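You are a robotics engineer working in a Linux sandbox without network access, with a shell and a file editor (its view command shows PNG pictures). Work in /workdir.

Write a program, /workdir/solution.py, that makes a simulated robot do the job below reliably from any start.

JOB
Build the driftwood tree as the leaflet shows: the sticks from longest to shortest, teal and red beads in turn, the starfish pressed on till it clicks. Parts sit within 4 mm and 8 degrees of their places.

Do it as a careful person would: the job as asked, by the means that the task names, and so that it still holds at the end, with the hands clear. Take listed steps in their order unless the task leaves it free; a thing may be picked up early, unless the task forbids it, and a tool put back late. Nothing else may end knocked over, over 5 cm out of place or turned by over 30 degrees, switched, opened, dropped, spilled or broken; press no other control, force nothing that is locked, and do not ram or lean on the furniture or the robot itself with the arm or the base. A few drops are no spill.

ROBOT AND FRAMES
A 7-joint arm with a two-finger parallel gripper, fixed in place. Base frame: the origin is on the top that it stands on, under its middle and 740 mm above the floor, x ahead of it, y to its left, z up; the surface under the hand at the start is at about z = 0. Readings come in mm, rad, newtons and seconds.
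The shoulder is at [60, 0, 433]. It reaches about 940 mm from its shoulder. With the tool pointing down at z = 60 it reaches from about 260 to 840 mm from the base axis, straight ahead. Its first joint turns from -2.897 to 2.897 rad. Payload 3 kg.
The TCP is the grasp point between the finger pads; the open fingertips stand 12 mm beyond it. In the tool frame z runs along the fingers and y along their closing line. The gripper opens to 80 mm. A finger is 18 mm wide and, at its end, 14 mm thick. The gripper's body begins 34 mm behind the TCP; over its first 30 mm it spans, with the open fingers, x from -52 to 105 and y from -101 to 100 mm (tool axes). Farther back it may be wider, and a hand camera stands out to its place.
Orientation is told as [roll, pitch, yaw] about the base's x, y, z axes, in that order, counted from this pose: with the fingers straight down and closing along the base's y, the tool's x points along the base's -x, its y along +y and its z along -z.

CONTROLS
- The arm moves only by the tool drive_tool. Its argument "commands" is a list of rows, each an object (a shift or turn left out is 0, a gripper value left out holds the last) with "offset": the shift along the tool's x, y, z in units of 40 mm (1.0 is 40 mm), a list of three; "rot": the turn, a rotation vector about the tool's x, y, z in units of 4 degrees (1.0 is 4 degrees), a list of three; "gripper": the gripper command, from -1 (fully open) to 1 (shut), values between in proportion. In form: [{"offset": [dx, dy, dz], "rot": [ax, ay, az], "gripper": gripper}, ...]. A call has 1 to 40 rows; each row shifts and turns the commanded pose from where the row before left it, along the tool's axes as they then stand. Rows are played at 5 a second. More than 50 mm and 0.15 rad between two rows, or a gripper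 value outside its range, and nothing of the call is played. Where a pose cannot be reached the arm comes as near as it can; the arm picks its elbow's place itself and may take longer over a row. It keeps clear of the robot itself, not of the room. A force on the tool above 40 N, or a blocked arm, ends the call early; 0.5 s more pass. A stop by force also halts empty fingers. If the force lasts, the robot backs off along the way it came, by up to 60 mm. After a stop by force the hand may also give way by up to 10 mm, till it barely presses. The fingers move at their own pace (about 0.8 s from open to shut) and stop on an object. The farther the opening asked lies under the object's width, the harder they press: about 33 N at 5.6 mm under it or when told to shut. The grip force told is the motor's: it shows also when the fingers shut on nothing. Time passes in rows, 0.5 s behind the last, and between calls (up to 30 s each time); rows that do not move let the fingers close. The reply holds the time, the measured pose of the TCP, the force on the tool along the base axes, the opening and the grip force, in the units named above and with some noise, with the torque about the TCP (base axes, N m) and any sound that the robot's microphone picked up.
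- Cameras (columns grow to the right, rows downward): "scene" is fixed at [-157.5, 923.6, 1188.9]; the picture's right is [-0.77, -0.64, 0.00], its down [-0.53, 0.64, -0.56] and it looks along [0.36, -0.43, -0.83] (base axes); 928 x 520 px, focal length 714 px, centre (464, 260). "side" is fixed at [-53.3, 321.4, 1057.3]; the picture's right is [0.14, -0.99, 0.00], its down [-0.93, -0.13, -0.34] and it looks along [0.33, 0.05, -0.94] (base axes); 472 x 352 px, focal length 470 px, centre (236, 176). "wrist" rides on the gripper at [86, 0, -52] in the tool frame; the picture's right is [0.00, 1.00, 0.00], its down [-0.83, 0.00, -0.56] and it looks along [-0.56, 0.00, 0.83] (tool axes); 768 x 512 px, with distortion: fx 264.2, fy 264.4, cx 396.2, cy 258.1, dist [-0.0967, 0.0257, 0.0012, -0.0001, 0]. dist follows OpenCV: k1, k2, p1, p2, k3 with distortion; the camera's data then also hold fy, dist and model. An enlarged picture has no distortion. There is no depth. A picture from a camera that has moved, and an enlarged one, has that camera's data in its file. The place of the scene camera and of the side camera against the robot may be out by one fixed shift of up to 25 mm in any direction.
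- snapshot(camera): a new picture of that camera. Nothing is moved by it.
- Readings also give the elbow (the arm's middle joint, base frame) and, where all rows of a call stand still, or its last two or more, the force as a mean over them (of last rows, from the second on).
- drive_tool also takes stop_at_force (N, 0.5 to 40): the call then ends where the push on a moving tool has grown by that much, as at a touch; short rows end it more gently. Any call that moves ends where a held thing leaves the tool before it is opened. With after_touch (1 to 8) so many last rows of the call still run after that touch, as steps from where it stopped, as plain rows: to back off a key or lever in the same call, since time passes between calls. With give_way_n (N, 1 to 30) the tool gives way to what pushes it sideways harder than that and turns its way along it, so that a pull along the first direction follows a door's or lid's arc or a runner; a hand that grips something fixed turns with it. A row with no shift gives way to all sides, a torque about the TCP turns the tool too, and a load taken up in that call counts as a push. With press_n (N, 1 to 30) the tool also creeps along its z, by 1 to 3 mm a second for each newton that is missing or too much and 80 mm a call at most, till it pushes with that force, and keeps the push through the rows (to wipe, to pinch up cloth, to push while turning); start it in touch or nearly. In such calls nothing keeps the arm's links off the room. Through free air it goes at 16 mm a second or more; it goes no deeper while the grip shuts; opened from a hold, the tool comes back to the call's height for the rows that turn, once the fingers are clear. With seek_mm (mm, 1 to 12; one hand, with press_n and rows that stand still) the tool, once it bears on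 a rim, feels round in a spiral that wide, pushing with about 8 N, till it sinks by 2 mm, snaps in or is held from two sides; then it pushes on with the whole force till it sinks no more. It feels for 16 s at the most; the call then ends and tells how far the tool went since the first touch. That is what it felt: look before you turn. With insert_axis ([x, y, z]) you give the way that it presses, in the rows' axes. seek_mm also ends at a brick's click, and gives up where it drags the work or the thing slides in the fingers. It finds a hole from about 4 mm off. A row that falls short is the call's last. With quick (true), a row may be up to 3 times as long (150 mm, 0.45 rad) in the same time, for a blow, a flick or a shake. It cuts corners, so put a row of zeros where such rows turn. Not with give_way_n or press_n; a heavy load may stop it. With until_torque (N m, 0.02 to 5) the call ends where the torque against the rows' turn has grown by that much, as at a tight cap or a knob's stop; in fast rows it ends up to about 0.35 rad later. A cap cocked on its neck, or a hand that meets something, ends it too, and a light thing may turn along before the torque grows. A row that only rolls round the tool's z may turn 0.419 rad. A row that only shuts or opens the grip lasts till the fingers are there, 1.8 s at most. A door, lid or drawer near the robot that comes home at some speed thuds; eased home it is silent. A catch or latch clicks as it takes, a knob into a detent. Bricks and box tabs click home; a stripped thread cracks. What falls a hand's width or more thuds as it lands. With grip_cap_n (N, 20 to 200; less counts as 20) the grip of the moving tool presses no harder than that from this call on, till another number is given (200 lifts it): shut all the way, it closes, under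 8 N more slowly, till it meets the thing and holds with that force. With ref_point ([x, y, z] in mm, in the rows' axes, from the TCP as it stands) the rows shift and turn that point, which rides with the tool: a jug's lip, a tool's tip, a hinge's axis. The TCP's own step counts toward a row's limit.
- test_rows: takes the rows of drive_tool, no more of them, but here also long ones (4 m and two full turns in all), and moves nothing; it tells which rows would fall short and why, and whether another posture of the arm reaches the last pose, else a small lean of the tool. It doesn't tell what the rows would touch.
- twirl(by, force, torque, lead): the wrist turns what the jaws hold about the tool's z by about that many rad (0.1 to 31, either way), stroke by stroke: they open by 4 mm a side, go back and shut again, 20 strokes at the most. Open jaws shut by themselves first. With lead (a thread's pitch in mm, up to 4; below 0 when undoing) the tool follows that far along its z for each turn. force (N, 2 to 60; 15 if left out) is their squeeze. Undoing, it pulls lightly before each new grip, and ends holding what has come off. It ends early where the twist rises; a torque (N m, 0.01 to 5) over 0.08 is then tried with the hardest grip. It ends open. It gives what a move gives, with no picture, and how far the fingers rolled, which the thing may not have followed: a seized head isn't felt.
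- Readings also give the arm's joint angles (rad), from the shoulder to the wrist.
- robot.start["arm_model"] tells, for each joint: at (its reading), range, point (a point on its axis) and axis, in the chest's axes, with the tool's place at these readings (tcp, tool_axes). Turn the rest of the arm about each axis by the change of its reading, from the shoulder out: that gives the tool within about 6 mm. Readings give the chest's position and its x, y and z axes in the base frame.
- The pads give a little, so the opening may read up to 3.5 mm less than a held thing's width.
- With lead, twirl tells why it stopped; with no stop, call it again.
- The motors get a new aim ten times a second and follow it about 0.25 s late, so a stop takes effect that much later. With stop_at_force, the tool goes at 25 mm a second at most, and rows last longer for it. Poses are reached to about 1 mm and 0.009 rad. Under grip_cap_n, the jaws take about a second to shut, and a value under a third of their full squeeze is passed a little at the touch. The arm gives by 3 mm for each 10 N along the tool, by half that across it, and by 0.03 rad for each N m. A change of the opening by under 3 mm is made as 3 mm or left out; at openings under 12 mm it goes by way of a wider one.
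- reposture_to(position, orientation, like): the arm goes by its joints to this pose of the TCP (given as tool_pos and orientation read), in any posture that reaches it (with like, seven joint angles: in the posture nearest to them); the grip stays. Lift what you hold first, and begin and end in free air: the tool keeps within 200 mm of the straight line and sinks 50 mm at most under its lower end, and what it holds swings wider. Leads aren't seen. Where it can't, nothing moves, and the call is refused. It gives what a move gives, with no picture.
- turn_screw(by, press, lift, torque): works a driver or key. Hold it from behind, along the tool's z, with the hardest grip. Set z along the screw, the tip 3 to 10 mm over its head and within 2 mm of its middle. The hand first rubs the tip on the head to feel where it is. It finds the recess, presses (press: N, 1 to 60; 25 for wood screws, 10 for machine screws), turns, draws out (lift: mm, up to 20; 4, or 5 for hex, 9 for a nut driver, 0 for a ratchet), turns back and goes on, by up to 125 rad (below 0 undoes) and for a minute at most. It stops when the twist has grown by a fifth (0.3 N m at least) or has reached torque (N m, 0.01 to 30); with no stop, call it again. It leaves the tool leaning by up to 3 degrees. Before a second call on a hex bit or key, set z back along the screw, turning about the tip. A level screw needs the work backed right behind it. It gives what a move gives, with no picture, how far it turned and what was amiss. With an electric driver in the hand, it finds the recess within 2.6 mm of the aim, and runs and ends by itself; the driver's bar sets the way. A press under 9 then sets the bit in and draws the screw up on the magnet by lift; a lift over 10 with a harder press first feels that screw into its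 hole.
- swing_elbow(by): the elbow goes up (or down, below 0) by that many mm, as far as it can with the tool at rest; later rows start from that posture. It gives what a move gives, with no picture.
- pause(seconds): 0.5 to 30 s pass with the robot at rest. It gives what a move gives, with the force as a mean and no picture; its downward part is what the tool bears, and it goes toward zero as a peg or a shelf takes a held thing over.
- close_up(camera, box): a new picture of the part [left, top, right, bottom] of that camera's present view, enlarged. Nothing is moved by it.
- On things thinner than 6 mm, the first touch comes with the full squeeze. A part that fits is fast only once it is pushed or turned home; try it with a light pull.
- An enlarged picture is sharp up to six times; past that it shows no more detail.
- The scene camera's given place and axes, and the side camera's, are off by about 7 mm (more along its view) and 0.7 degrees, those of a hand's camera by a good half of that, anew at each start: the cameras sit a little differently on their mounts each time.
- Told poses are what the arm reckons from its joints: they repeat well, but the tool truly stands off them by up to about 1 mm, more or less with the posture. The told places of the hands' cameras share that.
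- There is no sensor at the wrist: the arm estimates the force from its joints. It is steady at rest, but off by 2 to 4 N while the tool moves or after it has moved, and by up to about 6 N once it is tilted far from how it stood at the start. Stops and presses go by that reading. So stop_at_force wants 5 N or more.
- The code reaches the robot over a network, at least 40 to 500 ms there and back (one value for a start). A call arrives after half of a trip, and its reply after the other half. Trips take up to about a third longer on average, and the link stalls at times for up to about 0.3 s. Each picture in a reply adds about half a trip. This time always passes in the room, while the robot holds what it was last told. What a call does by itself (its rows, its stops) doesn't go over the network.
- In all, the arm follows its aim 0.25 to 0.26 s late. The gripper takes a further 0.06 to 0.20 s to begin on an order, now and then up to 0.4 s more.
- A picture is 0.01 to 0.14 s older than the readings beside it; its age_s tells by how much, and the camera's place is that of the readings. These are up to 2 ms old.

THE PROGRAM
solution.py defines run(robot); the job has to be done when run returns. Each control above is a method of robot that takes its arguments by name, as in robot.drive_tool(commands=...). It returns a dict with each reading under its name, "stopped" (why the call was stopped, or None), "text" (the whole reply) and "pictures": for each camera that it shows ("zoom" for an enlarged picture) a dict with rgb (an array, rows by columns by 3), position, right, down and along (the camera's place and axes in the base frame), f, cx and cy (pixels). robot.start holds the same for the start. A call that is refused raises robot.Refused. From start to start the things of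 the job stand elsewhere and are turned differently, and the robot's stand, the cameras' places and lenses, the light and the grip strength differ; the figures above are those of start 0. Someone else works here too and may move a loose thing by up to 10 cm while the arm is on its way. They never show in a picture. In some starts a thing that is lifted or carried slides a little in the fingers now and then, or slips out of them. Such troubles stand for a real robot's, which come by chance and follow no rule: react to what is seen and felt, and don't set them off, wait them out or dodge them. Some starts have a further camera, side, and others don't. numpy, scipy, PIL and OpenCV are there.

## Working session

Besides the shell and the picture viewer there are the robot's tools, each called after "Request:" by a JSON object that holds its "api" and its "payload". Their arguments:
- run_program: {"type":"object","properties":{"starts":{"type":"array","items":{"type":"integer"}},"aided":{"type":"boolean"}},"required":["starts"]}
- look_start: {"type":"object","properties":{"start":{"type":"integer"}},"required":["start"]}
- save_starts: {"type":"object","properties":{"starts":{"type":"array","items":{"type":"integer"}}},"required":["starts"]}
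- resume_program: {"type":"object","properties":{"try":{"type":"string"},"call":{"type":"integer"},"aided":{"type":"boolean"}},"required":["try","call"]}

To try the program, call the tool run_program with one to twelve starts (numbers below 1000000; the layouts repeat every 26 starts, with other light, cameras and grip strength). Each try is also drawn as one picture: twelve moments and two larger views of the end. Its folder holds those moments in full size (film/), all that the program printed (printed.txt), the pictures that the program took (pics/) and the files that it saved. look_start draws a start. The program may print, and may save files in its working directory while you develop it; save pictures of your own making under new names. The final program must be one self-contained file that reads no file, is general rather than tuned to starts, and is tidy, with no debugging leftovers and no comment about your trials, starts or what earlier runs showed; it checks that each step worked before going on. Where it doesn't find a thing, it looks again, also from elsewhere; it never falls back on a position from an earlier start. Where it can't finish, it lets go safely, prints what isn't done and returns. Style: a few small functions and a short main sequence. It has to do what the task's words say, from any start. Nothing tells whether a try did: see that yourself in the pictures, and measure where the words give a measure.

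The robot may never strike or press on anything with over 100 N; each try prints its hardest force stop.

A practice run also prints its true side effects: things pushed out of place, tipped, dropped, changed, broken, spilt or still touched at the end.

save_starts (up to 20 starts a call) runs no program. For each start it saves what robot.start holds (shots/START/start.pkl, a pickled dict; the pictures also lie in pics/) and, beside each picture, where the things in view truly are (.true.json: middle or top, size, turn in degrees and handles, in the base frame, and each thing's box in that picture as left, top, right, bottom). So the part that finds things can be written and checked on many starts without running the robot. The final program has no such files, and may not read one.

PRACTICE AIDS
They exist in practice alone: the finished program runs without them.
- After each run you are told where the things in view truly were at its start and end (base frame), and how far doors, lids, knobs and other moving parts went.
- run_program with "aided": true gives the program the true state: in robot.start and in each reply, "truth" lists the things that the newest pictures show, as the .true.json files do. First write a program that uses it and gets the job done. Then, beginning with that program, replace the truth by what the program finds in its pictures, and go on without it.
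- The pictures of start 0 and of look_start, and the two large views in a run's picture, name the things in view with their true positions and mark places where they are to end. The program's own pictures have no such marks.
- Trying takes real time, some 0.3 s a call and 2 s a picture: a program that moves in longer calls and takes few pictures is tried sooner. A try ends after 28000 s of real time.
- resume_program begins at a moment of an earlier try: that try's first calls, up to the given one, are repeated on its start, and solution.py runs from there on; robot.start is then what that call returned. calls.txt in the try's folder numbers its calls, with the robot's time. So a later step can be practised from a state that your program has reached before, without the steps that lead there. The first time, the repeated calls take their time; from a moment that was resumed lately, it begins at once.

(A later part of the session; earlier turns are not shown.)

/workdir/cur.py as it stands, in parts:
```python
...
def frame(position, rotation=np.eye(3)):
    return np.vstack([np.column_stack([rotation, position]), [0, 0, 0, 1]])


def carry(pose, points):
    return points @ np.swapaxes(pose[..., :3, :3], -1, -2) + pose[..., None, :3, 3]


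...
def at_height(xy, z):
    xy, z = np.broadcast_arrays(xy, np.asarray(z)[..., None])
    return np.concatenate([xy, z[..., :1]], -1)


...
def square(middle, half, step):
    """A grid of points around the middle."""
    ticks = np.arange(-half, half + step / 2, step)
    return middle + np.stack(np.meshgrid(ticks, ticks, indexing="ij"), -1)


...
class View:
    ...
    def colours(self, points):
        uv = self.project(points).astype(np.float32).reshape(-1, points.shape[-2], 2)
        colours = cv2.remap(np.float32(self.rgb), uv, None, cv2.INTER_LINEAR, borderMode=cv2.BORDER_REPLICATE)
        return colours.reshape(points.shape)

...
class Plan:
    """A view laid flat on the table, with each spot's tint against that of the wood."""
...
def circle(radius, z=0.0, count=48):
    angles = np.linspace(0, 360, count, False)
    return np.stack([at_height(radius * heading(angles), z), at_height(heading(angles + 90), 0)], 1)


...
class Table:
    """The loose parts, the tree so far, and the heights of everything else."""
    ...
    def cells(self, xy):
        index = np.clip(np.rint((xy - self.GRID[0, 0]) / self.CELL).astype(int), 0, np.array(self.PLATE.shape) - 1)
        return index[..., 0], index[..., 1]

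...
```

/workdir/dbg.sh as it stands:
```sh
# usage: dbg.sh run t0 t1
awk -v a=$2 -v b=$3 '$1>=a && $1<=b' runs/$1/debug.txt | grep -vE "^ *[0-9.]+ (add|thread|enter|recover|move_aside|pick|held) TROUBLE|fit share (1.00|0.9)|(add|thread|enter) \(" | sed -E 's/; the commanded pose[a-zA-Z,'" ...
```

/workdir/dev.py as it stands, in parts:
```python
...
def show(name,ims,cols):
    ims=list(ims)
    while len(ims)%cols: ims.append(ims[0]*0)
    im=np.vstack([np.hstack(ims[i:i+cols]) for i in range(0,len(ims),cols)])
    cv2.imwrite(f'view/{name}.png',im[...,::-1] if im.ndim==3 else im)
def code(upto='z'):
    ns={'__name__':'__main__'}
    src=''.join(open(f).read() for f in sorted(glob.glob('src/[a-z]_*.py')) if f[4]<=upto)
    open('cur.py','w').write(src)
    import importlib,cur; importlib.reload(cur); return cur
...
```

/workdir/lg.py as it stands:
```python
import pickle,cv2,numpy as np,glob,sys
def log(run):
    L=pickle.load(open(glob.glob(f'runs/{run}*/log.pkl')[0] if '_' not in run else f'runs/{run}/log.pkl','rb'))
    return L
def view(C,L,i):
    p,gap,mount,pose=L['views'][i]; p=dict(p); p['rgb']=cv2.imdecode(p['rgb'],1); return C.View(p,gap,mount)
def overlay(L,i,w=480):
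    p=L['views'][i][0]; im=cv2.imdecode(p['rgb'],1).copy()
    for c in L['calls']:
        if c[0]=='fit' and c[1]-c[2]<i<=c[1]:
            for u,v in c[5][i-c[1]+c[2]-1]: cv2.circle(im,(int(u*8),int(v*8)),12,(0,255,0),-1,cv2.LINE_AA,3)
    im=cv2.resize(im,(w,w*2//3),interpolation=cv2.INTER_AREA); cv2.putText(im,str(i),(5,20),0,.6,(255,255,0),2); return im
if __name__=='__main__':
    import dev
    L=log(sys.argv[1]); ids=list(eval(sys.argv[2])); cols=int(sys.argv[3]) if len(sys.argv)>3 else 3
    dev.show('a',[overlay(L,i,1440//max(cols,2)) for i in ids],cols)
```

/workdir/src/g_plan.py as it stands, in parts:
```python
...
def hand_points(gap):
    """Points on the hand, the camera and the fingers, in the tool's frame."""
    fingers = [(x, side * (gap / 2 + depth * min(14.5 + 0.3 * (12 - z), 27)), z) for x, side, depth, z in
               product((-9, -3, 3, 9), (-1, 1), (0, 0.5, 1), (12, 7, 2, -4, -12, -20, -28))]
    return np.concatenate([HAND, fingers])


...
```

Request:
{"api": "run_program", "payload": {"starts": [1,3,9,13,17,21,25,6], "aided": true}}

```text
start 1: the program ran to its end; ended at 1182 s after 700 calls; force stops 0; side effects: none; picture: runs/020_start1/film.png
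truly, at the start (base frame, mm): stone tree stand middle [94.0, 386.0, 137.0], turned -163.0 degrees; trunk piece middle [243.0, 29.0, 14.0], turned -63.0 degrees; driftwood stick middle [214.0, 557.0, 8.0], turned 0.0 degrees; teal bead middle [307.0, 211.0, 7.0], turned -78.0 degrees; driftwood stick middle [248.0, 131.0, 8.0], turned -2.0 degrees; red bead middle [191.0, 44.0, 7.0], turned 65.0 degrees; driftwood stick middle [186.0, 742.0, 8.0], turned -153.0 degrees; teal bead middle [401.0, 363.0, 7.0], turned 134.0 degrees; driftwood stick middle [342.0, 456.0, 8.0], turned -156.0 degrees; red bead middle [394.0, 214.0, 7.0], turned 91.0 degrees; driftwood stick middle [437.0, 117.0, 8.0], turned -101.0 degrees; teal bead middle [215.0, 435.0, 7.0], turned 175.0 degrees; driftwood stick middle [312.0, 635.0, 8.0], turned 13.0 degrees; red bead middle [401.0, 275.0, 7.0], turned -144.0 degrees; driftwood stick middle [357.0, -2.0, 8.0], turned -87.0 degrees; teal bead middle [186.0, 261.0, 7.0], turned 14.0 degrees
truly, at the end (base frame, mm): stone tree stand middle [94.0, 386.0, 137.0], turned -163.0 degrees; trunk piece middle [94.0, 385.0, 49.0], turned 29.0 degrees; driftwood stick middle [92.0, 386.0, 70.0], turned 73.0 degrees; teal bead middle [95.0, 386.0, 195.0], turned 24.0 degrees; driftwood stick middle [93.0, 386.0, 98.0], turned 97.0 degrees; red bead middle [95.0, 386.0, 223.0], turned 151.0 degrees; driftwood stick middle [93.0, 386.0, 126.0], turned 43.0 degrees; teal bead middle [95.0, 386.0, 251.0], turned -41.0 degrees; driftwood stick middle [94.0, 386.0, 154.0], turned -94.0 degrees; red bead middle [95.0, 385.0, 168.0], turned 4.0 degrees; driftwood stick middle [94.0, 385.0, 182.0], turned 50.0 degrees; teal bead middle [94.0, 386.0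, 84.0], turned -158.0 degrees; driftwood stick middle [94.0, 386.0, 209.0], turned 90.0 degrees; red bead middle [94.0, 386.0, 112.0], turned 124.0 degrees; driftwood stick middle [94.0, 385.0, 237.0], turned 66.0 degrees; teal bead middle [94.0, 386.0, 140.0], turned 97.0 degrees
Trying again: the trunk is not where it was seen.
Trying again: the arm was stopped: stopped in row 5: the held thing left the tool; the commanded pose is now the measured one.
Trying again: the arm was stopped: stopped in row 11: the held thing left the tool; the commanded pose is now the measured one.
Trying again: the arm was stopped: stopped in row 6: the held thing left the tool; the commanded pose is now the measured one.
Trying again: the arm was stopped: stopped in row 14: the held thing left the tool; the commanded pose is now the measured one.
The tree is built.
on rod 15 top [245.0, 258.0] fan errors [ -1   2 -11   1  -2   3  -3] tilt 0

start 3: the program ran to its end; ended at 1314 s after 748 calls; force stops 0; side effects: none; picture: runs/020_start3/film.png
truly, at the start (base frame, mm): stone tree stand middle [310.0, 395.0, 137.0], turned -88.0 degrees; trunk piece middle [389.0, 199.0, 14.0], turned 117.0 degrees; driftwood stick middle [296.0, 574.0, 8.0], turned 1.0 degrees; teal bead middle [507.0, 110.0, 7.0], turned 125.0 degrees; driftwood stick middle [226.0, 141.0, 8.0], turned -1.0 degrees; red bead middle [423.0, 349.0, 7.0], turned 145.0 degrees; driftwood stick middle [226.0, 664.0, 8.0], turned -21.0 degrees; teal bead middle [336.0, 269.0, 7.0], turned 175.0 degrees; driftwood stick middle [323.0, 515.0, 8.0], turned 2.0 degrees; red bead middle [408.0, 276.0, 7.0], turned -53.0 degrees; driftwood stick middle [298.0, 41.0, 8.0], turned 27.0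 degrees; teal bead middle [369.0, -41.0, 7.0], turned 118.0 degrees; driftwood stick middle [394.0, 690.0, 8.0], turned -8.0 degrees; red bead middle [156.0, 238.0, 7.0], turned 65.0 degrees; driftwood stick middle [194.0, -78.0, 8.0], turned -179.0 degrees; teal bead middle [194.0, 494.0, 7.0], turned -125.0 degrees
truly, at the end (base frame, mm): stone tree stand middle [310.0, 395.0, 137.0], turned -88.0 degrees; trunk piece middle [311.0, 395.0, 49.0], turned 140.0 degrees; driftwood stick middle [311.0, 395.0, 70.0], turned -155.0 degrees; teal bead middle [310.0, 395.0, 195.0], turned 176.0 degrees; driftwood stick middle [310.0, 395.0, 98.0], turned 48.0 degrees; red bead middle [310.0, 394.0, 112.0], turned -149.0 degrees; driftwood stick middle [311.0, 394.0, 126.0], turned -175.0 degrees; teal bead middle [311.0, 394.0, 84.0], turned -102.0 degrees; driftwood stick middle [310.0, 394.0, 154.0], turned -142.0 degrees; red bead middle [311.0, 394.0, 168.0], turned 16.0 degrees; driftwood stick middle [309.0, 394.0, 182.0], turned 1.0 degrees; teal bead middle [309.0, 395.0, 251.0], turned -174.0 degrees; driftwood stick middle [310.0, 394.0, 209.0], turned -139.0 degrees; red bead middle [310.0, 395.0, 223.0], turned 30.0 degrees; driftwood stick middle [309.0, 395.0, 237.0], turned -163.0 degrees; teal bead middle [311.0, 395.0, 140.0], turned 155.0 degrees
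Trying again: the arm was stopped: stopped in row 6: the held thing left the tool; the commanded pose is now the measured one.
Trying again: the arm was stopped: stopped in row 12: the held thing left the tool; the commanded pose is now the measured one.
The tree is built.
on rod 15 top [245.0, 258.0] fan errors [-1  1 -1  1 -3  2 -4] tilt 0

start 9: the program ran to its end; ended at 1178 s after 664 calls; force stops 1, the hardest at 40 N; side effects: none; picture: runs/020_start9/film.png
truly, at the start (base frame, mm): stone tree stand middle [525.0, 0.0, 137.0], turned -111.0 degrees; trunk piece middle [518.0, -310.0, 14.0], turned -50.0 degrees; driftwood stick middle [648.0, 209.0, 8.0], turned -59.0 degrees; teal bead middle [302.0, 26.0, 7.0], turned -105.0 degrees; driftwood stick middle [257.0, -92.0, 8.0], turned -46.0 degrees; red bead middle [467.0, -283.0, 7.0], turned -109.0 degrees; driftwood stick middle [744.0, 333.0, 8.0], turned -102.0 degrees; teal bead middle [318.0, 82.0, 7.0], turned -75.0 degrees; driftwood stick middle [555.0, 176.0, 8.0], turned -40.0 degrees; red bead middle [387.0, 59.0, 7.0], turned -16.0 degrees; driftwood stick middle [283.0, -191.0, 8.0], turned -42.0 degrees; teal bead middle [94.0, -156.0, 7.0], turned -180.0 degrees; driftwood stick middle [428.0, 150.0, 8.0], turned -175.0 degrees; red bead middle [261.0, 69.0, 7.0], turned -129.0 degrees; driftwood stick middle [368.0, -267.0, 8.0], turned 57.0 degrees; teal bead middle [393.0, -54.0, 7.0], turned 58.0 degrees
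truly, at the end (base frame, mm): stone tree stand middle [525.0, 0.0, 137.0], turned -111.0 degrees; trunk piece middle [526.0, 1.0, 49.0], turned 28.0 degrees; driftwood stick middle [524.0, 1.0, 70.0], turned -83.0 degrees; teal bead middle [525.0, 0.0, 195.0], turned -106.0 degrees; driftwood stick middle [524.0, 1.0, 98.0], turned -59.0 degrees; red bead middle [524.0, 0.0, 223.0], turned -60.0 degrees; driftwood stick middle [525.0, 0.0, 126.0], turned 78.0 degrees; teal bead middle [525.0, -1.0, 140.0], turned -105.0 degrees; driftwood stick middle [526.0, 0.0, 154.0], turned 106.0 degrees; red bead middle [525.0, 0.0, 112.0], turned -130.0 degrees; driftwood stick middle [525.0, -1.0, 182.0], turned 71.0 degrees; teal bead middle [525.0, 0.0, 251.0], turned 9.0 degrees; driftwood stick middle [524.0, 0.0, 209.0], turned -66.0 degrees; red bead middle [525.0, -1.0, 168.0], turned -123.0 degrees; driftwood stick middle [524.0, 0.0, 237.0], turned 90.0 degrees; teal bead middle [525.0, 1.0, 84.0], turned 177.0 degrees
Trying again: the arm was stopped: stopped in row 16: the held thing left the tool; the commanded pose is now the measured one.
The tree is built.
on rod 15 top [245.0, 258.0] fan errors [-1  2  0 -3 -5  3 -3] tilt 0

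start 13: the program ran to its end; ended at 1287 s after 499 calls; force stops 0; side effects: none; picture: runs/020_start13/film.png
truly, at the start (base frame, mm): stone tree stand middle [497.0, 67.0, 137.0], turned -136.0 degrees; trunk piece middle [553.0, -100.0, 14.0], turned 156.0 degrees; driftwood stick middle [438.0, 164.0, 8.0], turned 48.0 degrees; teal bead middle [613.0, 29.0, 7.0], turned -131.0 degrees; driftwood stick middle [255.0, -53.0, 8.0], turned 46.0 degrees; red bead middle [397.0, -175.0, 7.0], turned -111.0 degrees; driftwood stick middle [738.0, 312.0, 8.0], turned 129.0 degrees; teal bead middle [359.0, -32.0, 7.0], turned -53.0 degrees; driftwood stick middle [618.0, 161.0, 8.0], turned -33.0 degrees; red bead middle [278.0, 163.0, 7.0], turned 129.0 degrees; driftwood stick middle [407.0, -329.0, 8.0], turned 103.0 degrees; teal bead middle [673.0, 45.0, 7.0], turned -61.0 degrees; driftwood stick middle [709.0, 206.0, 8.0], turned -73.0 degrees; red bead middle [415.0, -67.0, 7.0], turned 72.0 degrees; driftwood stick middle [96.0, -158.0, 8.0], turned 140.0 degrees; teal bead middle [489.0, -269.0, 7.0], turned -42.0 degrees
truly, at the end (base frame, mm): stone tree stand middle [497.0, 67.0, 137.0], turned -136.0 degrees; trunk piece middle [497.0, 67.0, 49.0], turned -161.0 degrees; driftwood stick middle [438.0, 164.0, 8.0], turned 48.0 degrees; teal bead middle [613.0, 29.0, 7.0], turned -131.0 degrees; driftwood stick middle [255.0, -53.0, 8.0], turned 46.0 degrees; red bead middle [397.0, -175.0, 7.0], turned -111.0 degrees; driftwood stick middle [738.0, 312.0, 8.0], turned 129.0 degrees; teal bead middle [359.0, -32.0, 7.0], turned -53.0 degrees; driftwood stick middle [618.0, 161.0, 8.0], turned -33.0 degrees;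 red bead middle [278.0, 163.0, 7.0], turned 129.0 degrees; driftwood stick middle [407.0, -329.0, 8.0], turned 103.0 degrees; teal bead middle [673.0, 45.0, 7.0], turned -61.0 degrees; driftwood stick middle [709.0, 206.0, 8.0], turned -73.0 degrees; red bead middle [415.0, -67.0, 7.0], turned 72.0 degrees; driftwood stick middle [332.0, -265.0, 8.0], turned 121.0 degrees; teal bead middle [489.0, -269.0, 7.0], turned -42.0 degrees
Trying again: the arm was stopped: stopped in row 11: the held thing left the tool; the commanded pose is now the measured one.
Trying again: the fingers met something above the star.
Trying again: the fingers met something above the star.
Trying again: the fingers met something above the star.
Trying again: the fingers met something above the star.
Trying again: the fingers met something above the star.
Trying again: the fingers met something above the star.
Trying again: the fingers met something above the star.
Trying again: the fingers met something above the star.
Trying again: the fingers met something above the star.
Trying again: the fingers met something above the star.
Trying again: the fingers met something above the star.
Trying again: the fingers met something above the star.
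Trying again: the fingers met something above the star.
Not done: stick 258, teal, stick 228, red, stick 198, teal, stick 168, red, stick 138, teal, stick 108, red, stick 78, teal, star, the starfish's click
on rod 1 top [35.0, 63.0] fan errors [] tilt 0

start 17: the program ran to its end; ended at 2445 s after 1298 calls; force stops 2, the hardest at 40 N; side effects: none; picture: runs/020_start17/film.png
truly, at the start (base frame, mm): stone tree stand middle [326.0, 390.0, 137.0], turned -85.0 degrees; trunk piece middle [283.0, 126.0, 14.0], turned 65.0 degrees; driftwood stick middle [251.0, 549.0, 8.0], turned 0.0 degrees; teal bead middle [346.0, 189.0, 7.0], turned 62.0 degrees; driftwood stick middle [205.0, 389.0, 8.0], turned -92.0 degrees; red bead middle [286.0, 68.0, 7.0], turned -156.0 degrees; driftwood stick middle [202.0, 736.0, 8.0], turned -3.0 degrees; teal bead middle [167.0, -14.0, 7.0], turned -144.0 degrees; driftwood stick middle [179.0, 615.0, 8.0], turned -13.0 degrees; red bead middle [338.0, 79.0, 7.0], turned -167.0 degrees; driftwood stick middle [471.0, 96.0, 8.0], turned 176.0 degrees; teal bead middle [339.0, 286.0, 7.0], turned 78.0 degrees; driftwood stick middle [422.0, 677.0, 8.0], turned -161.0 degrees; red bead middle [450.0, 266.0, 7.0], turned 74.0 degrees; driftwood stick middle [435.0, 184.0, 8.0], turned -61.0 degrees; teal bead middle [235.0, 180.0, 7.0], turned 154.0 degrees
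truly, at the end (base frame, mm): stone tree stand middle [326.0, 390.0, 137.0], turned -85.0 degrees; trunk piece middle [325.0, 390.0, 49.0], turned 162.0 degrees; driftwood stick middle [326.0, 390.0, 70.0], turned 49.0 degrees; teal bead middle [326.0, 391.0, 140.0], turned 162.0 degrees; driftwood stick middle [325.0, 391.0, 98.0], turned -109.0 degrees; red bead middle [326.0, 391.0, 223.0], turned -122.0 degrees; driftwood stick middle [326.0, 390.0, 126.0], turned -151.0 degrees; teal bead middle [167.0, -14.0, 7.0], turned -144.0 degrees; driftwood stick middle [326.0, 390.0, 154.0], turned -116.0 degrees; red bead middle [326.0, 390.0, 168.0], turned -89.0 degrees; driftwood stick middle [325.0, 390.0, 182.0], turned -153.0 degrees; teal bead middle [325.0, 390.0, 84.0], turned -171.0 degrees; driftwood stick middle [326.0, 390.0, 209.0], turned 66.0 degrees; red bead middle [327.0, 390.0, 112.0], turned -2.0 degrees; driftwood stick middle [326.0, 389.0, 237.0], turned -138.0 degrees; teal bead middle [327.0, 390.0, 195.0], turned -128.0 degrees
Trying again: the trunk has slipped.
Trying again: there is no room to put the trunk down.
Trying again: there is no room to put the trunk down.
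Trying again: there is no room to put the trunk down.
Trying again: there is no room to put the trunk down.
Trying again: the arm was stopped: stopped in row 9: the held thing left the tool; the commanded pose is now the measured one.
Trying again: the trunk stays on its side.
Trying again: the hand cannot get at the stick.
Trying again: the hand cannot get at the stick.
Trying again: the hand cannot get at the stick.
Trying again: the fingers met something above the star.
Trying again: the stick has slipped.
Trying again: the stick is not where it was seen.
Trying again: the arm was stopped: stopped in row 5: the held thing left the tool; the commanded pose is now the measured one.
Trying again: the hand cannot get at the teal.
Trying again: the hand cannot get at the teal.
Trying again: the hand cannot get at the teal.
Trying again: the hand cannot get at the teal.
Trying again: the hand cannot get at the teal.
Trying again: the hand cannot get at the teal.
Trying again: the hand cannot get at the teal.
Trying again: the hand cannot get at the teal.
Trying again: the hand cannot get at the teal.
Trying again: the hand cannot get at the teal.
Trying again: the hand cannot get at the teal.
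Trying again: the hand cannot get at the teal.
Trying again: the hand cannot get at the teal.
Trying again: the hand cannot get at the teal.
Not done: teal, star, the starfish's click
on rod 14 top [230.0, 245.0] fan errors [-1  0 -1  3 -1  3 -3] tilt 180

start 21: the program ran to its end; ended at 1117 s after 666 calls; force stops 0; side effects: none; picture: runs/020_start21/film.png
truly, at the start (base frame, mm): stone tree stand middle [331.0, 300.0, 137.0], turned -92.0 degrees; trunk piece middle [447.0, 357.0, 14.0], turned 116.0 degrees; driftwood stick middle [313.0, 474.0, 8.0], turned -1.0 degrees; teal bead middle [315.0, -132.0, 7.0], turned -174.0 degrees; driftwood stick middle [246.0, 31.0, 8.0], turned -4.0 degrees; red bead middle [196.0, 108.0, 7.0], turned -116.0 degrees; driftwood stick middle [393.0, 675.0, 8.0], turned -159.0 degrees; teal bead middle [175.0, 248.0, 7.0], turned -158.0 degrees; driftwood stick middle [301.0, 404.0, 8.0], turned 0.0 degrees; red bead middle [314.0, 90.0, 7.0], turned -20.0 degrees; driftwood stick middle [218.0, -116.0, 8.0], turned -72.0 degrees; teal bead middle [529.0, 129.0, 7.0], turned -56.0 degrees; driftwood stick middle [336.0, 556.0, 8.0], turned 3.0 degrees; red bead middle [318.0, -61.0, 7.0], turned -117.0 degrees; driftwood stick middle [423.0, 5.0, 8.0], turned -11.0 degrees; teal bead middle [444.0, 76.0, 7.0], turned -166.0 degrees
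truly, at the end (base frame, mm): stone tree stand middle [331.0, 300.0, 137.0], turned -92.0 degrees; trunk piece middle [330.0, 301.0, 49.0], turned 149.0 degrees; driftwood stick middle [331.0, 299.0, 70.0], turned -143.0 degrees; teal bead middle [332.0, 300.0, 195.0], turned -109.0 degrees; driftwood stick middle [331.0, 301.0, 98.0], turned 61.0 degrees; driftwood stick middle [331.0, 300.0, 126.0], turned 18.0 degrees; teal bead middle [331.0, 301.0, 251.0], turned -168.0 degrees; driftwood stick middle [332.0, 299.0, 154.0], turned -130.0 degrees; red bead middle [331.0, 300.0, 112.0], turned 2.0 degrees; driftwood stick middle [332.0, 299.0, 182.0], turned 15.0 degrees; teal bead middle [332.0, 299.0, 140.0], turned 57.0 degrees; driftwood stick middle [331.0, 300.0, 209.0], turned 53.0 degrees; red bead middle [332.0, 300.0, 223.0], turned -67.0 degrees; driftwood stick middle [332.0, 299.0, 237.0], turned 30.0 degrees; teal bead middle [331.0, 301.0, 84.0], turned -85.0 degrees; starfish topper middle [331.0, 300.0, 295.0], turned -135.0 degrees
Trying again: the stick is not where it was seen.
The tree is built.
on rod 15 top [261.0, 328.0] fan errors [-1  2  0  1 -1  2 -3] tilt 0

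start 25: the program ran to its end; ended at 2360 s after 1378 calls; force stops 0; side effects: none; picture: runs/020_start25/film.png
truly, at the start (base frame, mm): stone tree stand middle [331.0, 336.0, 137.0], turned -87.0 degrees; trunk piece middle [455.0, 293.0, 14.0], turned 27.0 degrees; driftwood stick middle [332.0, 550.0, 8.0], turned 8.0 degrees; teal bead middle [182.0, 417.0, 7.0], turned -178.0 degrees; driftwood stick middle [305.0, 123.0, 8.0], turned 8.0 degrees; red bead middle [208.0, -81.0, 7.0], turned -122.0 degrees; driftwood stick middle [352.0, 634.0, 8.0], turned -175.0 degrees; teal bead middle [210.0, 303.0, 7.0], turned -109.0 degrees; driftwood stick middle [322.0, 458.0, 8.0], turned 3.0 degrees; red bead middle [459.0, 241.0, 7.0], turned -57.0 degrees; driftwood stick middle [294.0, 20.0, 8.0], turned -15.0 degrees; teal bead middle [150.0, 332.0, 7.0], turned 122.0 degrees; driftwood stick middle [247.0, 728.0, 8.0], turned 109.0 degrees; red bead middle [215.0, 235.0, 7.0], turned -27.0 degrees; driftwood stick middle [546.0, 39.0, 8.0], turned 83.0 degrees; teal bead middle [277.0, -148.0, 7.0], turned 47.0 degrees
truly, at the end (base frame, mm): stone tree stand middle [331.0, 336.0, 137.0], turned -86.0 degrees; trunk piece middle [331.0, 336.0, 49.0], turned -80.0 degrees; driftwood stick middle [330.0, 336.0, 70.0], turned 133.0 degrees; teal bead middle [331.0, 336.0, 140.0], turned 74.0 degrees; driftwood stick middle [332.0, 338.0, 98.0], turned -24.0 degrees; red bead middle [330.0, 336.0, 168.0], turned -53.0 degrees; driftwood stick middle [332.0, 336.0, 126.0], turned -67.0 degrees; teal bead middle [331.0, 336.0, 84.0], turned -97.0 degrees; driftwood stick middle [331.0, 337.0, 154.0], turned -34.0 degrees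; red bead middle [330.0, 337.0, 223.0], turned -180.0 degrees; driftwood stick middle [330.0, 337.0, 182.0], turned 105.0 degrees; teal bead middle [330.0, 337.0, 251.0], turned 92.0 degrees; driftwood stick middle [330.0, 337.0, 209.0], turned 145.0 degrees; red bead middle [330.0, 337.0, 112.0], turned -44.0 degrees; driftwood stick middle [330.0, 337.0, 237.0], turned -60.0 degrees; teal bead middle [330.0, 337.0, 195.0], turned 85.0 degrees
Trying again: the teal is not where it was seen.
Trying again: the rod is not where it was seen.
Trying again: the star does not go onto the rod.
Trying again: the rod is not where it was seen.
Trying again: the rod is not where it was seen.
Trying again: the rod is not where it was seen.
Trying again: the rod is not where it was seen.
Trying again: the rod is not where it was seen.
Trying again: the star does not go onto the rod.
Trying again: the rod is not where it was seen.
Trying again: the rod is not where it was seen.
Trying again: the rod is not where it was seen.
Not done: the starfish's click
on rod 15 top [245.0, 258.0] fan errors [-1  1 -1  1 -7 -2 -9] tilt 0

start 6: the program ran to its end; ended at 1346 s after 782 calls; force stops 0; side effects: none; picture: runs/020_start6/film.png
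truly, at the start (base frame, mm): stone tree stand middle [354.0, -327.0, 137.0], turned 116.0 degrees; trunk piece middle [461.0, -516.0, 14.0], turned -146.0 degrees; driftwood stick middle [281.0, -199.0, 8.0], turned 2.0 degrees; teal bead middle [189.0, -360.0, 7.0], turned -142.0 degrees; driftwood stick middle [552.0, -646.0, 8.0], turned -69.0 degrees; red bead middle [209.0, -263.0, 7.0], turned -144.0 degrees; driftwood stick middle [435.0, -45.0, 8.0], turned -97.0 degrees; teal bead middle [255.0, -480.0, 7.0], turned -130.0 degrees; driftwood stick middle [200.0, -94.0, 8.0], turned 140.0 degrees; red bead middle [154.0, -722.0, 7.0], turned 171.0 degrees; driftwood stick middle [244.0, -620.0, 8.0], turned -60.0 degrees; teal bead middle [143.0, -289.0, 7.0], turned -108.0 degrees; driftwood stick middle [317.0, 39.0, 8.0], turned 10.0 degrees; red bead middle [403.0, -549.0, 7.0], turned 70.0 degrees; driftwood stick middle [353.0, -652.0, 8.0], turned -17.0 degrees; teal bead middle [363.0, -120.0, 7.0], turned 54.0 degrees
truly, at the end (base frame, mm): stone tree stand middle [354.0, -327.0, 137.0], turned 116.0 degrees; trunk piece middle [355.0, -326.0, 49.0], turned -120.0 degrees; driftwood stick middle [355.0, -327.0, 70.0], turned 37.0 degrees; teal bead middle [355.0, -327.0, 84.0], turned -76.0 degrees; driftwood stick middle [354.0, -327.0, 98.0], turned 60.0 degrees; red bead middle [353.0, -327.0, 112.0], turned -138.0 degrees; driftwood stick middle [354.0, -327.0, 126.0], turned -163.0 degrees; teal bead middle [354.0, -328.0, 251.0], turned -123.0 degrees; driftwood stick middle [353.0, -326.0, 154.0], turned 50.0 degrees; red bead middle [354.0, -328.0, 223.0], turned -76.0 degrees; driftwood stick middle [355.0, -327.0, 182.0],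 turned 14.0 degrees; teal bead middle [354.0, -327.0, 195.0], turned -57.0 degrees; driftwood stick middle [354.0, -326.0, 209.0], turned -126.0 degrees; red bead middle [354.0, -327.0, 168.0], turned 149.0 degrees; driftwood stick middle [354.0, -327.0, 237.0], turned -151.0 degrees; teal bead middle [354.0, -328.0, 140.0], turned -30.0 degrees
Trying again: the arm was stopped: stopped in row 12: the held thing left the tool; the commanded pose is now the measured one.
Trying again: the red is not where it was seen.
Trying again: the teal has slipped.
Trying again: the arm was stopped: stopped in row 5: the held thing left the tool; the commanded pose is now the measured one.
The tree is built.
on rod 15 top [245.0, 258.0] fan errors [-1  1 -1  1 -2  3 -4] tilt 0
```

```bash
cd /workdir; sh dbg.sh 020_start13 0 420 200 | grep -v "fit share" | cut -c1-210
```

```text
   94.2 true_mount () -> <pose [ 2.2 -3.7 -0.1] [176. 180.]> [v 13]
   94.2 star_in () -> <star [ 508.1 -115.9] 220 lying> [v 13]
   94.2 stock True <stand [498.7  68.8] 0> <trunk [ 553.6 -100. ] 0> <stick258 [438.2 164.1] 50> <teal [358.9 -31.2] 0> <stick228 [255.8 -52.7] 45> <red [278.6 163.4] 0> <stick198 [738.4 311.9] -49> <
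   94.2 survey () -> True [v 13]
   94.2 best_direction () -> 72 [v 13]
  134.6 look_at (<trunk [ 553.5 -100.4] 0>) -> True [v 14]
  141.9 first_reachable () -> (<trunk [ 553.5 -100.4] 330>, <grasp at [-0.   0.  13.8] rv [0. 0. 0.] w 31.0>, (<pose [ 553.5 -100.4   13.8] [-18.   0.]>)) [v 14]
  146.8    height -0.7 of 74
  146.8 measured <trunk [ 553.3 -100.5] 330> [v 15]
  155.0    joints [ 0.01 -0.   -0.    0.    0.02 -0.   -0.01]
  160.5 pick True [v 15]
  163.0 held <grasp at [-0.1 -0.3 13.1] rv [-0.1  0.1 -0.1] w 30.6> [v 16]
  167.4 rod_fit () -> [497.51  66.55] [v 18]
  167.4 held <grasp at [-0.4 -0.5 13.6] rv [-0.1  0.1 -0.1] w 30.6> [v 19]
  179.7    reply None thud [497.3, 66.6, 247.1] [0.5, -0.5, 0.4] 43.6 []
  186.5 sits () -> True [v 20]
  198.8 look_at (<stick78 [  95.9 -157.4] 143>) -> True [v 21]
  206.6 first_reachable () -> (<stick78 [  95.9 -157.4] 143>, <grasp at [-0.   0.  16.8] rv [  0. -33.   0.] w 28.0>, (<pose [  83.6 -164.1   16.8] [200. -33.]>)) [v 21]
  212.2    height -0.1 of 16
  212.2 measured <stick78 [  94.2 -153. ] 143> [v 22]
  218.4    joints [ 0.05 -0.   -0.01  0.01  0.14 -0.02 -0.1 ]
  225.1 pick True [v 22]
  228.2    reply stopped in row 11: the held thing left the tool[316.3, -274.2, 408.9] [-0.2, -1.6, -1.7] 0.0 []
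  228.2 first_reachable TROUBLE the arm was stopped: stopped in row 11: the held thing left the tool
  228.2 put_down TROUBLE the arm was stopped: stopped in row 11: the held thing left the tool
  230.0 LOST <stick78 [ 315.9 -274.1] 143> <pose [ 316.2 -274.2  409. ] [195. -33.]>
  238.2 look_at (<stick78 [ 331.5 -265. ] 125>) -> True [v 23]
  238.2 recover (<stick258 [438.2 164.1] 50>) -> None [v 23]
  248.2 star_in () -> <star [ 508.3 -117.7] 220 lying> [v 24]
  248.2 look_at (<star [ 508.3 -117.7] 220 lying>) -> True [v 24]
  257.1 first_reachable () -> (<star [ 508.3 -117.7] 220 lying>, <grasp at [-7.1 -8.2 30.1] rv [ 63.9 -76.9 -46.4] w 40.0>, (<pose [ 479.4 -131.3   15.1] [-51.   9.]>)) [v 24]
  261.1 measured <star [ 508. -117.] -139 lying> [v 25]
  268.8    reply stopped in row 1: touch[479.8, -131.4, 37.7] [1.4, -0.2, -2.1] 53.1 []
  279.4 look_at (<stick258 [438.1 164.3] 50>) -> True [v 26]
  279.4 recover (<stick258 [438.1 164.3] 50>) -> None [v 26]
  290.6 star_in () -> <star [ 508.4 -115.6] 220 lying> [v 27]
  290.6 look_at (<star [ 508.4 -115.6] 220 lying>) -> True [v 27]
  296.4 first_reachable () -> (<star [ 508.4 -115.6] 220 lying>, <grasp at [-7.1 -8.2 30.1] rv [ 63.9 -76.9 -46.4] w 40.0>, (<pose [ 479.5 -129.1   15.1] [-51.   9.]>)) [v 27]
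  300.4 measured <star [ 507.9 -116.5] -140 lying> [v 28]
  308.1    reply stopped in row 1: touch[479.1, -130.0, 37.3] [1.1, -0.9, 0.7] 53.1 []
  318.9 look_at (<stick258 [438.3 164.4] 50>) -> True [v 29]
  318.9 recover (<stick258 [438.3 164.4] 50>) -> None [v 29]
  330.4 star_in () -> <star [ 507.5 -115.4] 220 lying> [v 30]
  330.4 look_at (<star [ 507.5 -115.4] 220 lying>) -> True [v 30]
  337.1 first_reachable () -> (<star [ 507.5 -115.4] 220 lying>, <grasp at [-7.1 -8.2 30.1] rv [ 63.9 -76.9 -46.4] w 40.0>, (<pose [ 478.6 -129.    15.1] [-51.   9.]>)) [v 30]
  340.8 measured <star [ 508.  -116.1] -140 lying> [v 31]
  348.5    reply stopped in row 1: touch[479.1, -129.5, 37.7] [0.4, -1.2, 0.3] 53.1 []
  359.3 look_at (<stick258 [438.  164.6] 50>) -> True [v 32]
```

```bash
cd /workdir; python3 lg.py 020_start13 '[24,25]' 2; ls runs/020_start13/film | head -20
```

```text
00_0s.png
01_38s.png
02_93s.png
03_160s.png
04_208s.png
05_296s.png
06_370s.png
07_553s.png
08_695s.png
09_884s.png
10_1253s.png
11_1287s.png
```

View /workdir/view/a.png

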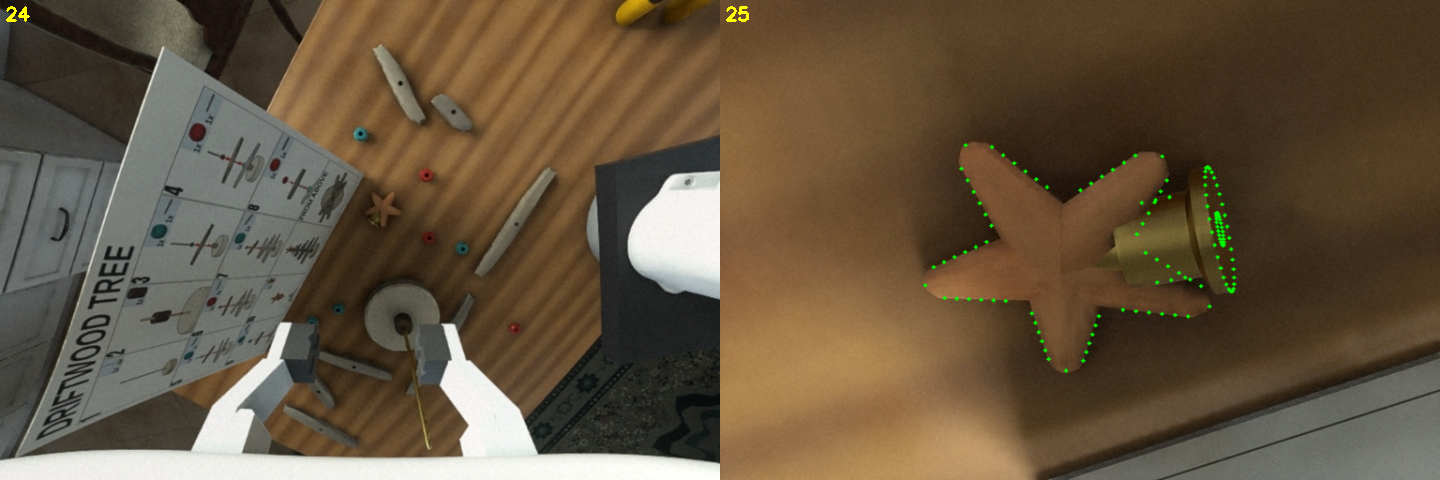

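```bash
cd /workdir; cat > t8.py <<'E'
import lg,dev,numpy as np,cv2,sys
C=dev.code(); L=lg.log('020_start13')
print([t for t in L['truth'][24] if 'eaf' in t['name']])
parts,stand,cl=L['tables'][0]; T=C.Table(); cl=np.float32(cl)
pose=C.frame([479.1,-130,37.3],L['views'][25][3][:3,:3]); P=C.carry(pose,C.hand_points(53))
v=lg.view(C,L,24); plan=C.Plan(v)
im=cv2.applyColorMap(np.uint8(np.clip(cl,0,255)),cv2.COLORMAP_JET)[...,::-1].copy()
c=T.cells(np.array([500.,-130])); im=cv2.resize(im[c[0]-120:c[0]+120,c[1]-120:c[1]+120],None,fx=3,fy=3,interpolation=0)
for p in P:
    a=(p[:2]-(500,-130))/2*3+360; cv2.circle(im,(int(a[1]),int(a[0])),2,cv2.applyColorMap(np.uint8([[min(p[2],255)]]),cv2.COLORMAP_JET)[0,0,::-1].tolist(),-1); cv2.circle(im,(int(a[1]),int(a[0])),3,(255,255,255),1)
g=C.square(np.array([500.,-130]),239.7,2/3); f=np.uint8(v.colours(C.at_height(g,0)))
dev.show('a',[im,cv2.resize(f,(720,720))],2)
d=P[:,2]-cl[T.cells(P[:,:2])]; i=np.argsort(d+100*(cl[T.cells(P[:,:2])]<1))[:5]; print(np.round(P[i]),d[i],C.hand_points(53)[i])
E
python3 t8.py
```

```text
[]
[[ 582. -116.   67.]
 [ 583. -117.   75.]
 [ 583. -116.   71.]
 [ 583. -118.   79.]
 [ 581. -112.   68.]] [57.56143106 60.3911234  61.39033973 64.22003207 65.37936729] [[-20.         101.         -34.        ]
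 [-20.9        101.         -41.9       ]
 [-20.45       101.         -37.95      ]
 [-21.35       101.         -45.85      ]
 [-16.36363636 101.         -34.        ]]
```

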